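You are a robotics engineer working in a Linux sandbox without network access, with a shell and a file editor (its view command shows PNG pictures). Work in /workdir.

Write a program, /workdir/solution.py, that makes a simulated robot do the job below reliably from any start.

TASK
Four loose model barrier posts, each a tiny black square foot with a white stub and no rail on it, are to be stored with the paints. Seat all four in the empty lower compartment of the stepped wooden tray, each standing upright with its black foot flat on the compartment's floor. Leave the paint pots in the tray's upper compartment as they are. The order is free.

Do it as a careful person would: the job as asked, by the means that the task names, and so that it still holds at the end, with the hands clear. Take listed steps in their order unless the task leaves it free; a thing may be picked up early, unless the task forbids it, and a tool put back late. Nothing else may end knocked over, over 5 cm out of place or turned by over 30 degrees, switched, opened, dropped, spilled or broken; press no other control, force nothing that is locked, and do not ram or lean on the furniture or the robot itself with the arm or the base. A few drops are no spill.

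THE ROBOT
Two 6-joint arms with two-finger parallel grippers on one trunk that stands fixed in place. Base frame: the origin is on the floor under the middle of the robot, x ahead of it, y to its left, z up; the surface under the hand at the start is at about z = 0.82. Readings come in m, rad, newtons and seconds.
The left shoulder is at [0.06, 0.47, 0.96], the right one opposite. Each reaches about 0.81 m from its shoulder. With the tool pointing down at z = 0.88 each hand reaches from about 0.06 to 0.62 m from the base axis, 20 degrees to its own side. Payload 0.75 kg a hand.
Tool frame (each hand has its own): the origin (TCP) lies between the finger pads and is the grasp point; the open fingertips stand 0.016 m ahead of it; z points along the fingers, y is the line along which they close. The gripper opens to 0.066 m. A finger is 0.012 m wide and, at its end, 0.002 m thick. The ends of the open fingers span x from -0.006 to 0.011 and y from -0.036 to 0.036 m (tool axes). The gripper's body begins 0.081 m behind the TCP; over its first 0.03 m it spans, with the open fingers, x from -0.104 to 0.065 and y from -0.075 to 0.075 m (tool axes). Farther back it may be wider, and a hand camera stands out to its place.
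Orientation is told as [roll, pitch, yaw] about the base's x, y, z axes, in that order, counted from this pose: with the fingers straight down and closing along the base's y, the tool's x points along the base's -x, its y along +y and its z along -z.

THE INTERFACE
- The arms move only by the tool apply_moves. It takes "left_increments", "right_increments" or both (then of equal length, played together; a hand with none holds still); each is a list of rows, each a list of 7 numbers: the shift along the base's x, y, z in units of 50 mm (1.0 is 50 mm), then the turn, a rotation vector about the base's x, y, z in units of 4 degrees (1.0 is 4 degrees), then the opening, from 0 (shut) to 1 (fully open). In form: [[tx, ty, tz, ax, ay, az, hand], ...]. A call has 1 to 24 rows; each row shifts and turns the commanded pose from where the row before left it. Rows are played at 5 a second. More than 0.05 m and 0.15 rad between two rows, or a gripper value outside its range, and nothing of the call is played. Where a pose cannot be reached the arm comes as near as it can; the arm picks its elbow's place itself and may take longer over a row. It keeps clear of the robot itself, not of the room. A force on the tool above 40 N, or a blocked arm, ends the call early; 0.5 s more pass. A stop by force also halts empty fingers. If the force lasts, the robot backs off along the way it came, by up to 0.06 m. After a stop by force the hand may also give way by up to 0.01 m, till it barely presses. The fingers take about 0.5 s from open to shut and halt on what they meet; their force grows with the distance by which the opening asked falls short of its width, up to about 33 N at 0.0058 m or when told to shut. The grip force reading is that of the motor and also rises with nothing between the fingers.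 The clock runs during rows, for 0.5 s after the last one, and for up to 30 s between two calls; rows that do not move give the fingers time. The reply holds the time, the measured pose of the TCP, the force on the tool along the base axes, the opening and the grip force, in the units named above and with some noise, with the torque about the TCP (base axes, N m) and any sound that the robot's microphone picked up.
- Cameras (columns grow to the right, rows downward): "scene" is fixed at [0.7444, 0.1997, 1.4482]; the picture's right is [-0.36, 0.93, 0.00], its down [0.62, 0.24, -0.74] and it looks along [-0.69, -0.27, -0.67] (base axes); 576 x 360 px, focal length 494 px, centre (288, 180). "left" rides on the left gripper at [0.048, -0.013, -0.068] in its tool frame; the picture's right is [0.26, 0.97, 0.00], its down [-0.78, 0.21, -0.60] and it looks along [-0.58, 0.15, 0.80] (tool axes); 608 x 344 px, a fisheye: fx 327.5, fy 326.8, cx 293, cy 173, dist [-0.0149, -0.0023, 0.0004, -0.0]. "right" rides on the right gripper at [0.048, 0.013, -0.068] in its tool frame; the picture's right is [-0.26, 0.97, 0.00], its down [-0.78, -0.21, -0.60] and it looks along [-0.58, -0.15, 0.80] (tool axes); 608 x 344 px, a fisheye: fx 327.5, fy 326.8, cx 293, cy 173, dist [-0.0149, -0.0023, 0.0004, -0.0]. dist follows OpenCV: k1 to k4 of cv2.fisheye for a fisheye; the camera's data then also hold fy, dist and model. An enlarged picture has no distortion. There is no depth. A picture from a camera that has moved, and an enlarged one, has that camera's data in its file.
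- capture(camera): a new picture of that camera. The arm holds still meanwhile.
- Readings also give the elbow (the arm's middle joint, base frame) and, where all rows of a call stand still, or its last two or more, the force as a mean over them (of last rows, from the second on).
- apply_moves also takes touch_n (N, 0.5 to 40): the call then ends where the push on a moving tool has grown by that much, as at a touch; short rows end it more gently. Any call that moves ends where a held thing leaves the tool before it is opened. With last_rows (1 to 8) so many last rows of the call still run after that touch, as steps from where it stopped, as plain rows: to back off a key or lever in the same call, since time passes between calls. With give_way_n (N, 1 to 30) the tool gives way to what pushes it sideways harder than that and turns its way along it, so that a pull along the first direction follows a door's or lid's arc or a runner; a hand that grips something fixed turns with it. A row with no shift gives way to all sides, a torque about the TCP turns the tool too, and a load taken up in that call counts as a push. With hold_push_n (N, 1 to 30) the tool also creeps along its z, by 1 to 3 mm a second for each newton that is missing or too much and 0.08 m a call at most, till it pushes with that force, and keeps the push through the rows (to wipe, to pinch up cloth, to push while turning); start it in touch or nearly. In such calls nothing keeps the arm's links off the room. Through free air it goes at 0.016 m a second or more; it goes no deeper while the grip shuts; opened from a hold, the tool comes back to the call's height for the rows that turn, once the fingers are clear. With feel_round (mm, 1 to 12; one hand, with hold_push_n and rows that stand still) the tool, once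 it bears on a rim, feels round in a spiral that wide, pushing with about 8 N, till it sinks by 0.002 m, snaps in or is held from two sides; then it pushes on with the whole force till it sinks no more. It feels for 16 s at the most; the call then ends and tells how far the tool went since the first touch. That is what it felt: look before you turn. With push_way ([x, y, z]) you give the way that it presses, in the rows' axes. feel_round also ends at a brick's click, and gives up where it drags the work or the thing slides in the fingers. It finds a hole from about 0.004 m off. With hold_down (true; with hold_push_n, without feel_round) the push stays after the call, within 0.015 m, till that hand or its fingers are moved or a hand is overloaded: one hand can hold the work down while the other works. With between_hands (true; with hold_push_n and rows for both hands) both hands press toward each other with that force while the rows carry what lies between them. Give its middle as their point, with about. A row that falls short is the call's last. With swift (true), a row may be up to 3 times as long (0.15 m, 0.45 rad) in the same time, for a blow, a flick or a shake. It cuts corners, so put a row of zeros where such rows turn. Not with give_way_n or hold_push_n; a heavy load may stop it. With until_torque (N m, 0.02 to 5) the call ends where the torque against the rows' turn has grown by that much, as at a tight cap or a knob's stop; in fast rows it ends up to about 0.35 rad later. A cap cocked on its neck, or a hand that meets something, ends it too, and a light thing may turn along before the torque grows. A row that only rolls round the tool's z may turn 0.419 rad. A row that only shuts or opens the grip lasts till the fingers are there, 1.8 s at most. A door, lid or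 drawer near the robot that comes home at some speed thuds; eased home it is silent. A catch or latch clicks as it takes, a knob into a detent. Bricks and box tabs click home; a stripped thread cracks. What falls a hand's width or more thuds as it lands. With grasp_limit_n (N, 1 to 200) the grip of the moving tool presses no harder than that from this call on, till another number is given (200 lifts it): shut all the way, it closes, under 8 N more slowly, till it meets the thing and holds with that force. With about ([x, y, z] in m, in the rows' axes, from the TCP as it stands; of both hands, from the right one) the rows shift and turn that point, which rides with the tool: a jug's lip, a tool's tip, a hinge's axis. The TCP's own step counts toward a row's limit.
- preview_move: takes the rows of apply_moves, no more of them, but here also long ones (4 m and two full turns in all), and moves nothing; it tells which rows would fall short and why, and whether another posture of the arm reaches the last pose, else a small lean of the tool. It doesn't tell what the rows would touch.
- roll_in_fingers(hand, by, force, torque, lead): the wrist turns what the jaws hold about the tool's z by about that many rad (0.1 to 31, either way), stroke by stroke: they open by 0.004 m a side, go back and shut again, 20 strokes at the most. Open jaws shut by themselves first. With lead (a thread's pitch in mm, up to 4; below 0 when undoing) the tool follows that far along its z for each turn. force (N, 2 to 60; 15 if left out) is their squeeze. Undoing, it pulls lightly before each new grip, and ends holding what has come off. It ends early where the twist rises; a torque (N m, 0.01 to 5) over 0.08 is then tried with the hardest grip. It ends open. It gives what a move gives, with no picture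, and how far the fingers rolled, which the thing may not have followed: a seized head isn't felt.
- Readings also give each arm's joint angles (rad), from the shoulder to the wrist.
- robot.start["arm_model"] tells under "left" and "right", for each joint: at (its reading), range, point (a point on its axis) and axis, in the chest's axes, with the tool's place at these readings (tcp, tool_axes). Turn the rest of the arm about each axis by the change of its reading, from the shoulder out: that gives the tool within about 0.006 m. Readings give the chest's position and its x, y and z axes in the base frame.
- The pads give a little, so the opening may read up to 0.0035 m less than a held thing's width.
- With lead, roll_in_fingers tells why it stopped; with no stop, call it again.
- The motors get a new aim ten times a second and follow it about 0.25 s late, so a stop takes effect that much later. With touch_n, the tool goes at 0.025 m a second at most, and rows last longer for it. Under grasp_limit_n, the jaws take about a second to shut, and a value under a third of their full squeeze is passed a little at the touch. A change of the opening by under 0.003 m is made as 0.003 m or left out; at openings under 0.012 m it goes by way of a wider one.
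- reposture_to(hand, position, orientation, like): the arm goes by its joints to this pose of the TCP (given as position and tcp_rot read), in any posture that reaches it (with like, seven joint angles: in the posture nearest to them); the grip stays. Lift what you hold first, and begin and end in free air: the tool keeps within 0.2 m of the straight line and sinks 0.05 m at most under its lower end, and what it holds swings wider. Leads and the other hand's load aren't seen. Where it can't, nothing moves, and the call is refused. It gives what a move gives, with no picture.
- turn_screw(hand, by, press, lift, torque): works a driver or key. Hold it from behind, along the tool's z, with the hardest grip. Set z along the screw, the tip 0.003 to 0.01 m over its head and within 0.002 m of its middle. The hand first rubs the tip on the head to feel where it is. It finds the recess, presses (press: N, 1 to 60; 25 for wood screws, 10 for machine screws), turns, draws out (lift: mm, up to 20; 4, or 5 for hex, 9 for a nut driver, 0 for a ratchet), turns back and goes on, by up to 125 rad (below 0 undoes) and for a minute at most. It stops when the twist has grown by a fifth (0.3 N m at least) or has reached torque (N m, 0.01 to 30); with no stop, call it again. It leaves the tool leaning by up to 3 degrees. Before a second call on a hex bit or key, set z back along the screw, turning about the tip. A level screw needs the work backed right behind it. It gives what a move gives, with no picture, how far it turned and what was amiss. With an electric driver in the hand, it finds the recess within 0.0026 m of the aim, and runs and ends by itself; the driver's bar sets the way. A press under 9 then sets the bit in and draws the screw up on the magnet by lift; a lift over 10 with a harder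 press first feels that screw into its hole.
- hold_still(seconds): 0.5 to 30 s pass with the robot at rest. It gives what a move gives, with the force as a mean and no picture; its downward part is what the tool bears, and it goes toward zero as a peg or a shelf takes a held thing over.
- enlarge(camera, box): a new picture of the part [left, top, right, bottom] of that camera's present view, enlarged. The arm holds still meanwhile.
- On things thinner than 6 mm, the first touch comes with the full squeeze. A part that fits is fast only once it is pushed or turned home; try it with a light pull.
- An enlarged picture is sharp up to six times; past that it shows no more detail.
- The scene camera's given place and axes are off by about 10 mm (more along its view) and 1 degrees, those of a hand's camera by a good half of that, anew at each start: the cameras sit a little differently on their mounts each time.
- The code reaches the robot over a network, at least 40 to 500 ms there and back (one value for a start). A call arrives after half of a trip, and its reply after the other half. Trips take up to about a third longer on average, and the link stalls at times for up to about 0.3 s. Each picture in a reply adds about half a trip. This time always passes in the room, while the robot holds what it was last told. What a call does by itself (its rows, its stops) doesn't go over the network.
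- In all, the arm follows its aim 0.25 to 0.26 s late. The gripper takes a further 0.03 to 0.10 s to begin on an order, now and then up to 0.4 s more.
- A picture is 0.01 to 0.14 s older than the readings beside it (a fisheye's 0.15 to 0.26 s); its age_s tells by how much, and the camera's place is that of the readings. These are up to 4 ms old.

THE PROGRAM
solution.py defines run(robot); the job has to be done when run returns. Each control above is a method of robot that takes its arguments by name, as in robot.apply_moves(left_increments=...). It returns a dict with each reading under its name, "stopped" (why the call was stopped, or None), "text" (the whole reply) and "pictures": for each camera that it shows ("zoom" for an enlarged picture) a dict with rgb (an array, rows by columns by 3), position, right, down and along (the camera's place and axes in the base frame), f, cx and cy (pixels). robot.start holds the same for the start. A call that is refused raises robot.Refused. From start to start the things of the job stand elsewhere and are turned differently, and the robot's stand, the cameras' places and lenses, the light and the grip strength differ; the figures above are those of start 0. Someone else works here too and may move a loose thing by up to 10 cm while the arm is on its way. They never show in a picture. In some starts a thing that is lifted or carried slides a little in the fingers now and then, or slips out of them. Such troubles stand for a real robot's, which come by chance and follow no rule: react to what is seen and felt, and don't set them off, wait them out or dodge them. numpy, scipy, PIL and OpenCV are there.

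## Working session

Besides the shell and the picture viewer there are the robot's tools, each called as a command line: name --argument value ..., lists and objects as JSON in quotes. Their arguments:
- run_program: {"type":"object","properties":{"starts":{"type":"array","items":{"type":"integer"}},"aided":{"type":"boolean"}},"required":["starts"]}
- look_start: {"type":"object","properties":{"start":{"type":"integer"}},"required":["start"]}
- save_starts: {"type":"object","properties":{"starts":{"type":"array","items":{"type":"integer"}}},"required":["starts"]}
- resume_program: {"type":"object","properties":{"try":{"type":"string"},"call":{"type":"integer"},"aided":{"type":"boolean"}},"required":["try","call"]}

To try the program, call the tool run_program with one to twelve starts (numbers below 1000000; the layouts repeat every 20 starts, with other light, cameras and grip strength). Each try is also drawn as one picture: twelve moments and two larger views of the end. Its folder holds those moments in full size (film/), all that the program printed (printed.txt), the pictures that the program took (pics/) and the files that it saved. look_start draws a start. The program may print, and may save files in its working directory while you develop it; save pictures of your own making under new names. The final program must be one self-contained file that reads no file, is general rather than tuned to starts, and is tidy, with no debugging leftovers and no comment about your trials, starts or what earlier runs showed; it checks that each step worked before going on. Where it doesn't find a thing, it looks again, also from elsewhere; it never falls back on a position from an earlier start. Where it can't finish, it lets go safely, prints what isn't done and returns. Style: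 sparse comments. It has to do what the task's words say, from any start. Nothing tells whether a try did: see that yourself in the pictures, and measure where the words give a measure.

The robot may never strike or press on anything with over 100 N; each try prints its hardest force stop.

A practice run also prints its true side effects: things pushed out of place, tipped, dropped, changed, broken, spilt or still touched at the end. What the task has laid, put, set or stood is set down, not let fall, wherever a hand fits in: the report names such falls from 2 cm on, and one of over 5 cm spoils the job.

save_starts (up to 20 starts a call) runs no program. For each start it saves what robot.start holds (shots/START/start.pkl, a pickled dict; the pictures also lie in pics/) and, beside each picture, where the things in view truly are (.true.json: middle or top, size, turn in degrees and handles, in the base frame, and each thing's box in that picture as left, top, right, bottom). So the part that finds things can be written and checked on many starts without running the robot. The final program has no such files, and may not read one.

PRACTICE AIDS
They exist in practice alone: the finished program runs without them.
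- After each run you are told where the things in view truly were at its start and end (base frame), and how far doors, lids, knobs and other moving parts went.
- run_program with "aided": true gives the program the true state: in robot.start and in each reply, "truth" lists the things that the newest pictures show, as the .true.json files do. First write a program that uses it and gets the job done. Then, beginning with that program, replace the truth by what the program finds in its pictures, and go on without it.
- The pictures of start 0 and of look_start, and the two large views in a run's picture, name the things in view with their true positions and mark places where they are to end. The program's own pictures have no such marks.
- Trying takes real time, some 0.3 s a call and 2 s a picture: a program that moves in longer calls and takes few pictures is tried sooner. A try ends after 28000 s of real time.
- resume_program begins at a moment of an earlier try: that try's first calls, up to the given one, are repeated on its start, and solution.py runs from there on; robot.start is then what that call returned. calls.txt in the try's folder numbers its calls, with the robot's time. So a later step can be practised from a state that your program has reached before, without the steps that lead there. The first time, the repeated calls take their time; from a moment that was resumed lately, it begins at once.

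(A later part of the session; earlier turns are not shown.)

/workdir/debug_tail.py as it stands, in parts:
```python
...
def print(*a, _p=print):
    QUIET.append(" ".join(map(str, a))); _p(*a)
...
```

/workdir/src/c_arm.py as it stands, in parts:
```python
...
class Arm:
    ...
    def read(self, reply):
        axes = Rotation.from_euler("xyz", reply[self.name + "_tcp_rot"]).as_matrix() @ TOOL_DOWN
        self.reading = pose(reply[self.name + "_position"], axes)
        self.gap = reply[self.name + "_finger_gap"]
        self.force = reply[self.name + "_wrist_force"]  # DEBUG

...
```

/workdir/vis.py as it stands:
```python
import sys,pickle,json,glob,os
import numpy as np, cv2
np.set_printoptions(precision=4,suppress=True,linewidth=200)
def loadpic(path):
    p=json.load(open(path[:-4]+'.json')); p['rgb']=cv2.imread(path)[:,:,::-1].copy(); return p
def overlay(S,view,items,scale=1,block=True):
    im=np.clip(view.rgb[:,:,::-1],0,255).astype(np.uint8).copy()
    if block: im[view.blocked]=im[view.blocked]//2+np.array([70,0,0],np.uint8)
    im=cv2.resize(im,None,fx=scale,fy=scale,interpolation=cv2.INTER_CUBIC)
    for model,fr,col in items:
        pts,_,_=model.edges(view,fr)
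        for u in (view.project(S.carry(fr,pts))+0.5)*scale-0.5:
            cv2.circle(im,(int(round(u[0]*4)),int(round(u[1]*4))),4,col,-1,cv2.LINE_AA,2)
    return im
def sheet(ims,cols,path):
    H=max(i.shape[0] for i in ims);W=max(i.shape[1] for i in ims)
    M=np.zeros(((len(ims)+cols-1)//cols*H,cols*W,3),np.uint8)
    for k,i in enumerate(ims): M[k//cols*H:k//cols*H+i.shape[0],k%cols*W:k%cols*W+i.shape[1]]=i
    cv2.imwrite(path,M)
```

```bash
cd /workdir && cut -c1-200 runs/022_start210/notes.txt | head -120; python3 - <<'EOF'
import re
t=open('/workdir/runs/022_start210/calls.txt').read().splitlines()
print(t[:3])
EOF
```

```text
5s v-1 scene tray <445 14 838 h0 t0.7> 0.8305
14s v1 calib left 0.98 [-10.6 2.0 10.7 0.0 -0.3 0.3]
14s v2 hand tray <406 -16 802 h-2 t8.5> 0.8709
20s v3   anchor 0.92 change [-0.9 0.0 -4.5 1.0 0.4 0.4] error [6.2 5.1 -4.8 4.5 -7.3 2.7]
27s v4 calib right 0.99 [0.2 -1.7 0.6 0.0 -0.1 -0.1]
27s v5   anchor 0.96 change [-1.2 9.7 6.1 1.2 0.4 1.7] error [-1.2 9.7 6.1 1.2 0.4 1.7]
37s v6   anchor 0.9 change [-0.4 -0.2 -0.2 0.1 0.0 -0.0] error [5.8 4.8 -5.1 4.6 -7.3 2.7]
37s v7   spot [315 100 820] <314 100 822 h74 t1.0>
37s v8   spot [337 157 820] <336 156 823 h31 t0.6>
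37s v9   spot [301  -4 820] <300 -3 823 h9 t1.0>
47s v10   anchor 0.96 change [-2.2 -0.6 -7.0 1.6 0.4 0.3] error [3.5 4.2 -12.1 6.2 -6.9 3.0]
53s v11   anchor 0.9 change [0.6 3.2 5.6 0.7 0.5 -0.7] error [4.1 7.4 -6.5 6.9 -6.4 2.3]
62s v12   anchor 0.91 change [0.2 0.9 0.5 -0.1 0.1 -0.1] error [-1.0 10.7 6.7 1.0 0.5 1.6]
62s v13   spot [ 455 -179  820] <454 -178 821 h92 t0.5>
62s v13 survey <314 100 820 h74 t0.0> <336 156 820 h31 t0.0> <300 -3 820 h9 t0.0> <454 -178 820 h92 t0.0>
62s v13 choose <314 100 820 h74 t0.0> 0.4 left lean 18 narrow False whole False
79s v14   sight 0.84 [18.1 -6.4 8.7 -0.4 -2.2 5.5]
84s v15   sight 0.84 [-1.2 1.7 -0.6 0.3 -0.7 0.9]
84s v15   miss [3.2 -3.9 4.9 -0.9 0.2 -1.1]
86s v16   sight 0.87 [0.3 0.6 -0.9 0.5 0.2 0.1]
86s v16   miss [0.5 0.7 -0.3 0.2 0.5 -0.1]
89s v16   shut 0.0105 0.00728 0.01278
91s v17   held 0.83 [0.4 0.0 -1.2 -0.2 -0.6 0.0] gap 0.0105
91s v17 target <-27 90 4 h-180 t0.0> 0.3
91s v17   convey 0 2
97s v18   anchor 0.53 change [3.6 -4.1 3.8 0.6 -1.2 -2.4] error [9.9 3.3 -9.3 7.1 -4.9 -0.2]
97s v19   held 0.74 [0.1 0.1 0.2 -0.2 0.4 -0.2] gap 0.0105
101s v20   anchor failed
101s v21   held 0.75 [-0.1 0.0 0.2 -0.0 -0.2 -0.0] gap 0.0105
101s v21   miss [2.2 -3.5 -6.9 -0.6 -0.1 -0.2]
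105s v21   down [-1.5 1.2 -1.9 0.2 0.1 0.2] [-3.9, 2.7, 5.1]
106s v21   down [0.5 -0.3 1.7 -0.2 -0.1 -0.1] [1.6, -2.5, 5.5]
107s v21   down [-0.1 0.2 0.8 -0.0 -0.1 -0.0] [2.9, -3.7, 8.7]
108s v21   down [0.9 -0.7 2.9 -0.3 -0.2 -0.1] [0.3, -1.2, 10.7]
108s v22   anchor failed
108s v23   held 0.57 [-0.1 0.2 1.3 -0.3 8.0 0.0] gap 0.0105
108s v23   miss [-1.0 -0.2 8.9 0.0 -7.6 0.1]
113s v24   held 0.72 [0.0 0.2 -0.1 -0.2 0.2 0.3] gap 0.0105
115s v25   anchor failed
115s v26   held 0.73 [-0.0 -0.0 0.1 -0.1 0.2 -0.0] gap 0.0105
115s v26   miss [3.4 0.6 -10.2 0.1 -0.2 0.3]
119s v26   down [2.2 1.6 -0.1 -0.1 0.3 0.3] [0.9, -2.1, 5.7]
120s v26   down [0.5 0.3 0.0 0.0 0.0 0.0] [-0.9, -0.3, 4.5]
121s v26   down [0.2 -0.3 0.7 -0.1 -0.2 -0.2] [4.0, -4.6, 8.6]
122s v26   down [0.8 -0.2 2.8 -0.2 -0.2 -0.1] [1.4, -2.9, 9.3]
123s v26   down [0.8 -0.6 2.6 -0.1 -0.3 -0.2] [3.0, -5.6, 12.4]
123s v27   anchor failed
123s v28   held 0.46 [0.4 0.2 -0.4 -0.1 1.3 0.4] gap 0.0108
123s v28   miss [-4.5 -0.7 8.2 0.3 -0.8 0.5]
129s v29   held 0.73 [0.1 0.1 -0.3 -0.2 0.4 0.0] gap 0.0105
131s v30   anchor failed
131s v31   held 0.74 [0.0 -0.0 -0.0 -0.1 0.2 -0.1] gap 0.0105
131s v31   miss [3.5 0.7 -9.8 0.1 -0.1 0.4]
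134s v31   down [0.8 2.1 -0.7 0.2 -0.1 0.5] [-0.8, 0.7, 5.3]
136s v31   down [0.3 -0.6 0.1 -0.1 -0.1 0.0] [0.5, 0.4, 5.5]
137s v31   down [0.4 -0.4 0.9 0.0 -0.1 -0.1] [1.4, -3.0, 6.9]
138s v31   down [0.7 -0.3 2.4 -0.1 -0.3 -0.1] [3.9, -4.9, 10.9]
139s v31   down [0.5 -0.3 2.6 -0.1 -0.2 -0.2] [4.8, -5.5, 13.2]
139s v32   anchor failed
139s v33   held 0.61 [0.1 0.2 -0.0 -0.2 0.9 0.4] gap 0.0108
139s v33   miss [-3.7 -0.1 8.5 -0.2 -0.2 0.2]
146s v33   convey 0.01 2
156s v33   down [0.7 -0.7 2.6 -0.3 -0.3 0.0] [3.0, -1.5, 11.0]
158s v33   down [0.3 -0.7 2.9 -0.3 -0.2 0.0] [2.7, 0.1, 11.8]
Looking again: the post could not be set down level.
166s v33 scene tray <445 14 838 h0 t0.7> 0.8315
178s v35 hand tray <406 -16 802 h-2 t8.6> 0.8487
182s v36   anchor 0.94 change [-0.8 -0.1 -4.9 1.0 0.5 0.5] error [6.3 5.1 -5.6 4.6 -7.3 2.9]
189s v37   anchor 0.95 change [-1.3 9.6 6.3 1.2 0.4 1.7] error [-1.3 9.6 6.3 1.2 0.4 1.7]
197s v38   anchor 0.8 change [2.2 0.5 2.8 0.1 -0.2 -1.8] error [8.5 5.6 -2.8 4.7 -7.5 1.1]
197s v39   spot [312 101 820] <311 102 824 h77 t0.7>
197s v40   spot [337 157 820] <336 156 824 h32 t0.8>
197s v41   spot [328 470 820] None
218s v42   anchor 0.8 change [-1.7 1.8 3.2 -0.2 0.5 -0.1] error [-3.0 11.4 9.4 1.1 0.9 1.6]
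218s v43   spot [301  -3 820] <299 -3 824 h9 t0.6>
218s v44   spot [ 455 -179  820] <454 -178 821 h92 t0.8>
218s v44 survey <311 101 820 h77 t0.0> <336 156 820 h32 t0.0> <299 -3 820 h9 t0.0> <454 -178 820 h92 t0.0>
218s v44 choose <311 101 820 h77 t0.0> 0.4 left lean 18 narrow False whole False
236s v45   sight 0.84 [-0.4 1.4 -2.2 0.2 1.7 2.6]
239s v46   sight 0.83 [1.3 -0.7 0.5 -0.9 -0.9 1.1]
239s v46   miss [3.1 0.2 0.6 0.5 1.3 -1.2]
240s v47   sight 0.83 [0.0 -0.2 0.2 -0.1 -0.1 -0.0]
240s v47   miss [-0.7 0.1 -0.0 0.3 0.1 -0.1]
243s v47   shut 0.0105 0.00728 0.01278
245s v48   held 0.78 [-1.3 0.1 -0.1 -0.2 -0.8 -0.0] gap 0.0105
245s v48 target <-27 90 4 h0 t0.0> 0.4
245s v48   convey 0 2
250s v49   anchor 0.98 change [-6.8 -1.3 -1.0 -0.4 1.7 -3.1] error [0.2 4.1 -2.3 5.0 -6.5 -2.1]
250s v50   held 0.83 [-0.0 -0.0 0.0 -0.1 -0.1 -0.1] gap 0.0105
254s v51   anchor 0.98 change [-1.0 -2.7 2.0 -0.5 0.6 -0.5] error [-0.8 1.5 -0.3 4.6 -5.9 -2.6]
254s v52   held 0.81 [0.0 0.0 0.0 -0.0 0.3 -0.0] gap 0.0105
254s v52   miss [-0.2 1.3 -13.1 0.4 -0.6 0.4]
257s v52   down [-1.4 -1.6 2.0 -0.3 -0.1 -0.2] [3.9, -2.8, 10.4]
258s v52   down [0.5 -0.8 3.1 -0.2 -0.3 -0.1] [0.9, 0.8, 11.6]
258s v53   anchor 0.95 change [-0.4 -0.4 0.5 -0.2 0.3 -0.4] error [-1.1 1.1 0.2 4.4 -5.6 -3.0]
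258s v54   held 0.81 [0.0 0.1 0.1 -0.1 0.6 0.2] gap 0.0105
258s v54   miss [0.8 3.1 -0.1 0.5 -0.5 0.9]
262s v55   sight 0.76 [-2.8 -3.7 0.3 0.2 0.6 -0.9]
262s v55 choose <336 156 820 h32 t0.0> 1.2 left lean 18 narrow False whole False
271s v56   sight 0.86 [-9.0 1.0 -4.2 0.9 1.3 -0.1]
276s v57   sight 0.73 [2.6 0.4 1.4 -0.3 -0.8 1.0]
276s v57   miss [-2.3 -2.7 3.9 0.4 -0.4 -1.3]
280s v58   sight 0.81 [0.3 0.3 -0.1 -0.1 0.0 -0.0]
280s v58   miss [-0.2 1.5 0.3 -0.3 0.1 0.1]
282s v58   shut 0.0105 0.00728 0.01278
284s v59   held 0.8 [0.4 0.2 -0.5 -0.3 -1.1 0.3] gap 0.0105
284s v59 target <-27 40 4 h-0 t0.0> 1.2
284s v59   convey 0 3
288s v60   anchor 0.94 change [3.7 0.2 -2.8 0.6 -0.1 1.4] error [0.6 2.5 -0.1 4.4 -6.8 -1.5]
288s v61   held 0.73 [0.0 -0.0 0.2 -0.2 0.5 -0.0] gap 0.0105
290s v62   anchor 0.94 change [-0.8 -0.9 0.1 0.0 0.3 -0.3] error [-0.2 1.7 0.0 4.4 -6.5 -1.8]
290s v63   held 0.81 [0.0 0.0 -0.3 0.2 -0.5 -0.0] gap 0.0105
290s v63   miss [0.0 0.3 -8.9 -0.1 0.1 0.2]
293s v63   down [1.0 -0.9 3.5 -0.1 -0.5 -0.2] [4.3, -6.3, 10.5]
293s v64   anchor 0.89 change [-0.5 -0.1 -0.3 -0.0 0.2 -0.1] error [-0.7 1.5 -0.3 4.4 -6.3 -1.9]
293s v65   held 0.76 [-0.1 -0.0 0.1 0.1 -0.1 -0.1] gap 0.0105
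293s v65   miss [-1.0 1.2 -0.9 0.3 0.4 0.4]
297s v66   sight 0.8 [-0.3 -1.4 0.4 0.3 0.3 -0.4]
297s v66 choose <299 -3 820 h9 t0.0> 0.4 right lean 18 narrow False whole False
309s v67   sight 0.92 [4.0 -2.7 5.6 0.5 0.5 -0.3]
['1 2.2 s apply_moves', '2 4.7 s apply_moves', '3 5.0 s capture']
```

```bash
cd /workdir && cat lib.py | head -60; cat show.py | head -40; grep -h "anchor" runs/01[4-9]_*/notes.txt runs/02[02]_*/notes.txt | awk '{print $4}' | sort | uniq -c | tr '\n' ';'; echo; grep -E "anchor (failed|0\.[5-6]|0\.7[0-4 ])" runs/01[4-9]_*/notes.txt runs/02[02]_*/notes.txt | cut -c1-160
```

```text
import types,os
from vis import *
def load(*files):
    S=types.ModuleType('S'); exec(compile(''.join(open('/workdir/src/'+x).read() for x in files or sorted(os.listdir('/workdir/src')) if x.endswith('.py')),'all','exec'),S.__dict__); S.note=S.keep=S.mark=S.heard=S.six=lambda *a:None; return S
def truth(s,root='shots'):
    posts={};tray=None
    for c in ['scene','left','right']:
        for t in json.load(open(f'{root}/{s}/pics/000_{c}.true.json'))['things']:
            if t['name']=='barrier post': posts[tuple(t['centre'])]=t['yaw']
            if t['name']=='paint rack front row': tray=np.array(t['top'])+[0.0255,0,-0.004]
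    return posts,tray

def runlog(r):
    d=r if os.path.isdir(r) else glob.glob(f'/workdir/runs/{r}')[0]
    L=pickle.load(open(d+'/log.pkl','rb'))
    for e in L: e['pic']['rgb']=cv2.imdecode(e['pic']['png'],1)
    return L
def viewof(S,e):
    v=S.View(e['pic'])
    if e['name']: v.block(S.finger_solids(e['gap']),e['tool'],0.008 if e['cal'] else 0.06)
    return v
# show.py run first last [cols] [width]
from lib import *
L=runlog(sys.argv[1]); sel=[]
for part in sys.argv[2].split(','):
    a=part.split('-'); sel+=list(range(int(a[0]),min(len(L),int(a[-1])+1)))
cols=int(sys.argv[3]) if len(sys.argv)>3 else 5; W=int(sys.argv[4]) if len(sys.argv)>4 else 360
ims=[]
for k in sel:
    e=L[k]; im=e['pic']['rgb'][:,:,::-1].copy(); s=W/im.shape[1]
    im=cv2.resize(im,None,fx=s,fy=s,interpolation=cv2.INTER_AREA)
    for m in e['marks']:
        for u in (m+.5)*s-.5: cv2.circle(im,(int(u[0]*4),int(u[1]*4)),2,(0,255,0),-1,cv2.LINE_AA,2)
    cv2.putText(im,f"{k} {e['name']}",(4,16),0,0.5,(0,0,255),2); ims.append(im)
sheet(ims,cols,'pics/show.png')
      1 0.53;      1 0.54;      1 0.59;      3 0.63;      7 0.64;      4 0.65;      4 0.66;      1 0.67;      7 0.68;      5 0.69;      3 0.7;      9 0.71;     13 0.72;     11 0.73;     13 0.74;     13 0.75;     10 0.76;     13 0.77;     23 0.78;     34 0.79;     38 0.8;     41 0.81;     43 0.82;     43 0.83;     40 0.84;     28 0.85;     41 0.86;     28 0.87;     29 0.88;     32 0.89;     26 0.9;     32 0.91;     62 0.92;     89 0.93;     76 0.94;     82 0.95;     54 0.96;     20 0.97;     11 0.98;      2 0.99;      2 1;     28 failed;
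runs/015_start0/notes.txt:96s v17   anchor 0.69 change [0.1 3.4 6.9 0.7 0.4 0.6] error [-3.7 -2.9 9.2 -1.4 -0.3 -5.0]
runs/015_start1/notes.txt:99s v18   anchor 0.67 change [-0.0 -0.4 -0.1 -0.0 -0.0 -0.1] error [-8.5 -8.9 -2.6 -0.0 2.9 -1.8]
runs/015_start1/notes.txt:105s v20   anchor 0.64 change [-0.2 -0.2 -0.0 -0.1 0.1 -0.1] error [-8.8 -9.1 -2.6 -0.1 3.0 -1.9]
runs/015_start1/notes.txt:340s v65   anchor 0.72 change [0.5 -0.6 -0.3 -0.0 0.0 -0.2] error [-8.3 -9.1 -2.8 -0.0 3.0 -1.7]
runs/015_start10/notes.txt:95s v14   anchor 0.68 change [3.6 -1.3 4.1 -1.2 -0.5 -1.2] error [10.8 -1.6 -3.0 6.3 -6.6 0.1]
runs/015_start10/notes.txt:216s v48   anchor 0.69 change [-0.5 -0.6 -0.3 -0.2 -0.1 -0.2] error [-7.0 5.4 2.3 0.6 0.1 0.7]
runs/015_start6/notes.txt:231s v51   anchor 0.68 change [-1.1 0.8 -0.4 -0.1 0.2 0.1] error [-2.2 5.3 2.9 -2.8 -3.0 6.6]
runs/015_start6/notes.txt:238s v53   anchor 0.73 change [-0.5 0.8 0.0 -0.1 0.1 -0.0] error [-2.8 6.0 3.0 -2.8 -2.9 6.6]
runs/016_start14/notes.txt:140s v26   anchor 0.72 change [-5.2 -3.7 7.0 -0.0 0.7 -1.9] error [-10.0 1.3 4.0 -2.3 4.7 2.6]
runs/016_start14/notes.txt:327s v65   anchor failed
runs/016_start14/notes.txt:335s v68   anchor failed
runs/016_start14/notes.txt:348s v70   anchor 0.73 change [-3.0 16.0 6.6 1.0 0.5 2.3] error [-53.0 9.1 6.0 5.7 4.1 -7.0]
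runs/016_start14/notes.txt:363s v72   anchor failed
runs/016_start14/notes.txt:392s v78   anchor failed
runs/016_start14/notes.txt:424s v84   anchor failed
runs/016_start14/notes.txt:455s v90   anchor failed
runs/016_start14/notes.txt:486s v96   anchor failed
runs/016_start14/notes.txt:517s v102   anchor failed
runs/016_start14/notes.txt:548s v108   anchor failed
runs/016_start14/notes.txt:581s v114   anchor failed
runs/016_start14/notes.txt:612s v120   anchor failed
runs/016_start4/notes.txt:88s v11   anchor failed
runs/016_start5/notes.txt:141s v31   anchor 0.72 change [-0.6 0.3 -0.1 -0.2 0.2 -0.0] error [-4.8 -3.0 0.8 -1.1 -1.0 -1.7]
runs/016_start8/notes.txt:121s v29   anchor 0.69 change [-0.5 0.4 -0.2 -0.0 0.1 0.0] error [-0.8 0.6 0.0 0.2 -0.0 -1.3]
runs/017_start14/notes.txt:164s v30   anchor 0.64 change [-3.0 -1.4 1.7 -0.4 0.4 0.8] error [-7.3 -2.3 10.0 -1.8 5.5 2.9]
runs/017_start18/notes.txt:146s v22   anchor failed
runs/017_start18/notes.txt:257s v49   anchor failed
runs/017_start19/notes.txt:39s v6   anchor 0.72 change [-0.8 0.3 0.1 -0.1 -0.0 0.1] error [-2.6 4.1 7.0 2.2 1.0 1.2]
runs/017_start19/notes.txt:94s v18   anchor 0.73 change [0.4 0.0 -1.5 -0.3 2.0 -0.8] error [-6.8 -0.3 -0.0 -0.3 1.7 0.4]
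runs/017_start19/notes.txt:99s v20   anchor 0.68 change [-0.3 -0.6 0.3 0.3 -0.5 0.3] error [-7.1 -0.9 0.3 0.1 1.2 0.8]
runs/017_start19/notes.txt:104s v22   anchor 0.65 change [0.2 0.3 -0.7 -0.3 0.6 -0.4] error [-6.9 -0.6 -0.4 -0.2 1.8 0.4]
runs/017_start19/notes.txt:211s v53   anchor 0.74 change [0.1 0.3 0.4 0.0 0.0 -0.1] error [-6.5 -0.4 -0.7 -0.4 1.8 0.4]
runs/017_start19/notes.txt:215s v55   anchor 0.63 change [-0.0 -0.2 -1.0 -0.1 -0.0 -0.0] error [-6.5 -0.6 -1.7 -0.6 1.7 0.3]
runs/018_start15/notes.txt:129s v25   anchor failed
runs/018_start15/notes.txt:193s v34   anchor failed
runs/018_start15/notes.txt:194s v35   anchor failed
runs/018_start15/notes.txt:211s v38   anchor 0.54 change [-1.1 2.3 3.9 0.1 0.8 0.5] error [3.0 -5.0 8.6 -1.1 1.8 -2.4]
runs/018_start15/notes.txt:224s v42   anchor failed
runs/018_start15/notes.txt:324s v56   anchor failed
runs/018_start15/notes.txt:449s v86   anchor 0.71 change [-0.9 -1.1 -1.4 0.0 -1.1 0.4] error [-7.9 -0.0 -0.2 1.6 1.1 -0.8]
runs/018_start15/notes.txt:455s v88   anchor 0.74 change [0.0 0.2 -1.4 -0.1 -0.5 0.1] error [-7.9 0.2 -1.6 1.5 0.6 -0.7]
runs/018_start15/notes.txt:487s v97   anchor 0.74 change [0.5 -0.6 -0.0 0.1 0.3 0.2] error [-1.8 -5.1 0.1 -0.1 1.3 -2.4]
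runs/018_start15/notes.txt:490s v99   anchor 0.66 change [-0.3 0.4 -0.5 0.1 0.2 0.1] error [-2.1 -4.7 -0.4 0.0 1.5 -2.3]
runs/018_start3/notes.txt:113s v23   anchor 0.69 change [-1.5 -1.3 2.3 0.3 0.2 0.1] error [-1.2 -5.4 10.2 -2.3 0.7 -1.5]
runs/018_start5/notes.txt:124s v23   anchor 0.71 change [0.2 -1.1 3.1 0.1 0.3 -0.2] error [1.3 1.3 9.9 2.0 0.3 -0.8]
runs/018_start5/notes.txt:410s v74   anchor 0.66 change [-2.9 3.3 10.3 3.3 -2.9 2.0] error [-8.6 1.9 5.8 1.8 -1.8 0.0]
runs/018_start5/notes.txt:415s v76   anchor 0.71 change [1.4 0.6 -0.4 -0.2 -1.2 -0.2] error [-7.2 2.5 5.3 1.7 -3.0 -0.1]
runs/018_start5/notes.txt:420s v78   anchor 0.64 change [-0.1 0.5 -0.3 -0.0 0.1 -0.1] error [-7.2 3.0 5.0 1.7 -2.9 -0.2]
runs/018_start5/notes.txt:428s v81   anchor 0.7 change [-0.5 -2.7 -0.1 0.3 1.1 1.1] error [-7.8 0.3 4.9 2.0 -1.8 0.9]
runs/018_start5/notes.txt:433s v83   anchor 0.65 change [0.8 1.9 0.1 -0.2 -0.9 -0.9] error [-6.9 2.2 5.0 1.8 -2.7 0.0]
runs/018_start5/notes.txt:563s v100   anchor 0.65 change [-7.7 7.1 10.6 3.2 -2.8 2.9] error [-8.3 2.3 6.3 1.9 -1.5 -0.0]
runs/018_start5/notes.txt:568s v102   anchor 0.73 change [2.8 0.5 -2.3 -0.0 0.9 0.2] error [-5.6 2.8 4.0 1.9 -0.6 0.1]
runs/018_start5/notes.txt:574s v104   anchor 0.64 change [-1.7 0.0 1.0 0.0 -2.0 0.1] error [-7.2 2.9 5.0 1.9 -2.6 0.2]
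runs/018_start5/notes.txt:582s v107   anchor 0.71 change [0.3 -3.0 -0.3 0.0 0.7 0.4] error [-6.9 -0.1 4.7 1.9 -1.9 0.6]
runs/018_start5/notes.txt:587s v109   anchor 0.65 change [-0.3 3.3 0.4 -0.2 -0.9 -0.7] error [-7.2 3.1 5.1 1.8 -2.8 -0.1]
runs/018_start5/notes.txt:595s v112   anchor 0.73 change [-0.5 -2.5 -0.2 0.2 1.0 0.9] error [-7.7 0.6 4.9 2.0 -1.8 0.8]
runs/018_start5/notes.txt:600s v114   anchor 0.64 change [0.3 2.3 0.2 -0.3 -1.0 -0.8] error [-7.4 2.9 5.2 1.7 -2.8 0.0]
runs/018_start5/notes.txt:722s v130   anchor 0.63 change [-8.3 7.9 10.4 3.2 -2.5 3.1] error [-8.5 2.1 6.4 2.0 -1.5 0.2]
runs/018_start5/notes.txt:734s v134   anchor 0.64 change [0.1 2.0 0.1 -0.2 -0.9 -0.7] error [-7.4 2.3 5.3 2.0 -2.7 0.4]
runs/018_start5/notes.txt:869s v152   anchor 0.66 change [-8.3 6.8 9.9 3.0 -2.5 3.0] error [-8.2 1.4 6.3 1.9 -1.6 -0.2]
runs/018_start5/notes.txt:874s v154   anchor 0.72 change [0.3 -1.3 -0.8 0.1 -0.3 0.9] error [-7.9 0.1 5.5 2.0 -1.9 0.8]
runs/018_start5/notes.txt:878s v156   anchor 0.63 change [1.0 1.5 -0.5 -0.2 -0.8 -0.7] error [-6.8 1.6 5.0 1.9 -2.7 0.1]
runs/018_start8/notes.txt:326s v61   anchor 0.71 change [-0.5 -0.2 -0.2 0.1 -0.2 0.1] error [-0.8 0.5 0.1 0.2 -0.2 -1.3]
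runs/018_start8/notes.txt:411s v79   anchor 0.74 change [-0.2 2.1 8.4 4.4 -0.7 1.4] error [-4.2 2.1 7.7 2.3 -0.2 -0.6]
runs/019_start19/notes.txt:38s v6   anchor 0.73 change [-0.5 0.8 -0.2 -0.0 0.1 -0.1] error [-1.9 4.8 7.2 2.1 1.1 1.1]
runs/019_start19/notes.txt:92s v17   anchor 0.72 change [-0.1 -0.7 -1.2 -0.1 1.9 -0.9] error [-6.5 -0.1 0.2 -0.4 1.8 0.3]
runs/019_start19/notes.txt:197s v34   anchor 0.74 change [-0.5 0.1 -0.3 0.0 0.0 0.0] error [-2.1 3.6 7.1 2.2 1.1 1.2]
runs/019_start19/notes.txt:290s v52   anchor 0.74 change [0.5 0.2 0.4 0.0 0.2 -0.1] error [-0.9 3.9 7.0 2.2 1.0 1.2]
runs/019_start19/notes.txt:439s v79   anchor 0.74 change [0.2 -0.3 -0.1 -0.1 0.1 -0.1] error [-1.1 3.4 7.0 2.1 1.0 1.2]
runs/019_start19/notes.txt:494s v90   anchor 0.68 change [-2.9 -1.8 1.5 -0.9 1.1 -1.3] error [-7.8 -1.4 1.2 -1.2 1.9 -0.2]
runs/019_start19/notes.txt:498s v92   anchor 0.72 change [-1.5 -1.7 -1.9 0.0 -0.9 -0.2] error [-9.3 -3.1 -0.8 -1.2 1.0 -0.4]
runs/019_start19/notes.txt:502s v94   anchor 0.72 change [-0.2 -0.1 -0.6 0.0 -0.2 0.1] error [-9.5 -3.2 -1.4 -1.2 0.8 -0.2]
runs/019_start19/notes.txt:617s v120   anchor 0.73 change [-1.8 1.7 -0.5 0.2 -0.3 -0.0] error [-9.1 -2.9 -0.3 -1.2 1.5 -0.3]
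runs/019_start19/notes.txt:621s v122   anchor 0.74 change [-0.4 -0.0 0.2 -0.0 0.1 -0.1] error [-9.5 -2.9 -0.1 -1.2 1.5 -0.3]
runs/019_start19/notes.txt:655s v131   anchor 0.68 change [-0.3 -0.2 0.0 -0.0 0.2 0.2] error [-6.1 -0.9 0.1 -0.3 1.8 0.3]
runs/019_start19/notes.txt:660s v133   anchor 0.64 change [-0.2 -0.8 -0.4 0.1 0.0 0.0] error [-6.3 -1.7 -0.3 -0.3 1.9 0.4]
runs/019_start19/notes.txt:689s v138   anchor 0.74 change [-0.1 -0.1 0.3 0.0 0.0 0.0] error [-1.6 3.7 7.3 2.2 1.0 1.3]
runs/019_start2/notes.txt:504s v91   anchor failed
runs/019_start2/notes.txt:507s v93   anchor failed
runs/019_start3/notes.txt:128s v24   anchor 0.69 change [-1.5 -1.6 2.3 0.2 0.3 0.2] error [-0.5 -6.2 10.4 -2.3 0.7 -1.4]
runs/019_start3/notes.txt:417s v72   anchor 0.68 change [-5.2 0.1 -2.5 0.2 3.4 -0.2] error [-10.4 -6.5 4.4 -0.6 1.7 -2.5]
runs/019_start3/notes.txt:423s v74   anchor 0.59 change [-0.0 0.2 -4.3 0.6 -0.4 -0.3] error [-10.4 -6.3 0.2 -0.1 1.4 -2.8]
runs/019_start3/notes.txt:532s v99   anchor 0.71 change [-8.3 0.3 -0.8 0.9 0.4 -0.2] error [-11.8 -6.4 1.0 -0.0 1.2 -2.4]
runs/019_start3/notes.txt:536s v101   anchor 0.72 change [-0.5 -0.5 -1.1 0.2 -0.2 0.3] error [-12.3 -6.9 -0.2 0.2 1.0 -2.2]
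runs/019_start5/notes.txt:135s v20   anchor 0.7 change [0.1 -0.9 4.4 -0.1 0.1 -0.3] error [1.1 1.2 10.9 1.8 0.2 -0.8]
runs/019_start5/notes.txt:489s v88   anchor 0.72 change [-1.4 -0.9 3.1 0.3 -0.8 -0.1] error [-3.5 -3.6 0.7 -1.9 -0.8 -2.4]
runs/019_start5/notes.txt:496s v90   anchor 0.66 change [-1.4 -0.6 -0.7 0.4 0.0 0.5] error [-4.8 -4.2 -0.0 -1.5 -0.8 -1.9]
runs/019_start5/notes.txt:615s v114   anchor 0.74 change [-4.7 -2.7 5.0 -1.1 -0.2 -0.4] error [-6.7 -1.2 10.3 0.3 -0.8 -1.3]
runs/019_start5/notes.txt:623s v116   anchor 0.68 change [-0.2 -1.7 -2.6 0.4 -0.8 0.3] error [-7.0 -2.9 7.7 0.7 -1.6 -0.9]
runs/019_start5/notes.txt:628s v118   anchor 0.74 change [-0.5 -2.7 -0.1 0.1 -0.0 0.4] error [-7.5 -5.6 7.6 0.8 -1.6 -0.6]
runs/020_start100/notes.txt:274s v50   anchor 0.71 change [0.2 2.1 5.9 0.4 0.2 0.3] error [-2.1 -3.1 7.0 -1.1 -0.2 -3.9]
runs/020_start100/notes.txt:334s v62   anchor 0.73 change [-0.0 -0.5 -0.0 0.1 0.1 0.0] error [-3.1 3.2 -1.1 2.2 1.7 0.9]
runs/020_start105/notes.txt:166s v33   anchor 0.74 change [-0.3 0.6 0.1 -0.3 0.4 -0.3] error [-4.3 -1.1 0.6 -1.2 -0.6 -1.6]
runs/020_start142/notes.txt:300s v42   anchor 0.73 change [0.6 -1.8 -1.0 -0.2 -0.3 -0.6] error [-6.6 -16.7 -1.5 2.0 3.7 -7.4]
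runs/020_start142/notes.txt:305s v44   anchor 0.7 change [0.1 -0.2 0.1 0.2 0.1 0.2] error [-6.5 -16.9 -1.4 2.2 3.8 -7.2]
runs/020_start147/notes.txt:228s v33   anchor failed
runs/020_start147/notes.txt:341s v56   anchor 0.72 change [-0.0 0.3 -0.0 -0.2 0.3 -0.2] error [-2.0 10.2 0.5 0.8 -1.0 0.6]
runs/020_start147/notes.txt:386s v65   anchor 0.73 change [-0.5 -0.7 -0.2 0.1 0.2 0.1] error [-3.7 -6.3 1.9 -1.2 -1.4 -0.6]
runs/020_start147/notes.txt:393s v67   anchor 0.72 change [-0.2 0.1 -0.5 -0.0 0.1 -0.1] error [-3.9 -6.1 1.4 -1.3 -1.3 -0.7]
runs/020_start168/notes.txt:148s v31   anchor 0.71 change [-0.3 0.2 0.2 -0.1 0.1 -0.1] error [-1.5 -0.3 0.5 0.1 -0.2 -1.6]
runs/020_start189/notes.txt:49s v6   anchor 0.72 change [0.3 0.4 0.8 -0.1 0.2 -0.1] error [0.6 1.4 11.5 -0.4 2.0 0.5]
runs/020_start189/notes.txt:323s v49   anchor 0.73 change [-0.0 -1.4 -0.4 0.6 0.4 0.3] error [-8.8 -1.5 0.9 2.3 0.3 -2.8]
runs/020_start189/notes.txt:331s v51   anchor 0.71 change [-0.2 0.2 -0.1 -0.1 0.1 0.0] error [-9.0 -1.3 0.8 2.3 0.4 -2.8]
runs/020_start189/notes.txt:412s v67   anchor 0.74 change [2.1 0.9 2.4 -0.1 0.6 -0.1] error [0.2 1.2 10.8 -0.2 1.8 0.6]
runs/022_start210/notes.txt:97s v18   anchor 0.53 change [3.6 -4.1 3.8 0.6 -1.2 -2.4] error [9.9 3.3 -9.3 7.1 -4.9 -0.2]
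runs/022_start210/notes.txt:101s v20   anchor failed
runs/022_start210/notes.txt:108s v22   anchor failed
runs/022_start210/notes.txt:115s v25   anchor failed
runs/022_start210/notes.txt:123s v27   anchor failed
runs/022_start210/notes.txt:131s v30   anchor failed
runs/022_start210/notes.txt:139s v32   anchor failed
```

```bash
cd /workdir && python3 show.py runs/022_start210 12,18,20,22,49,51 2 800
```

```text
(no output)
```

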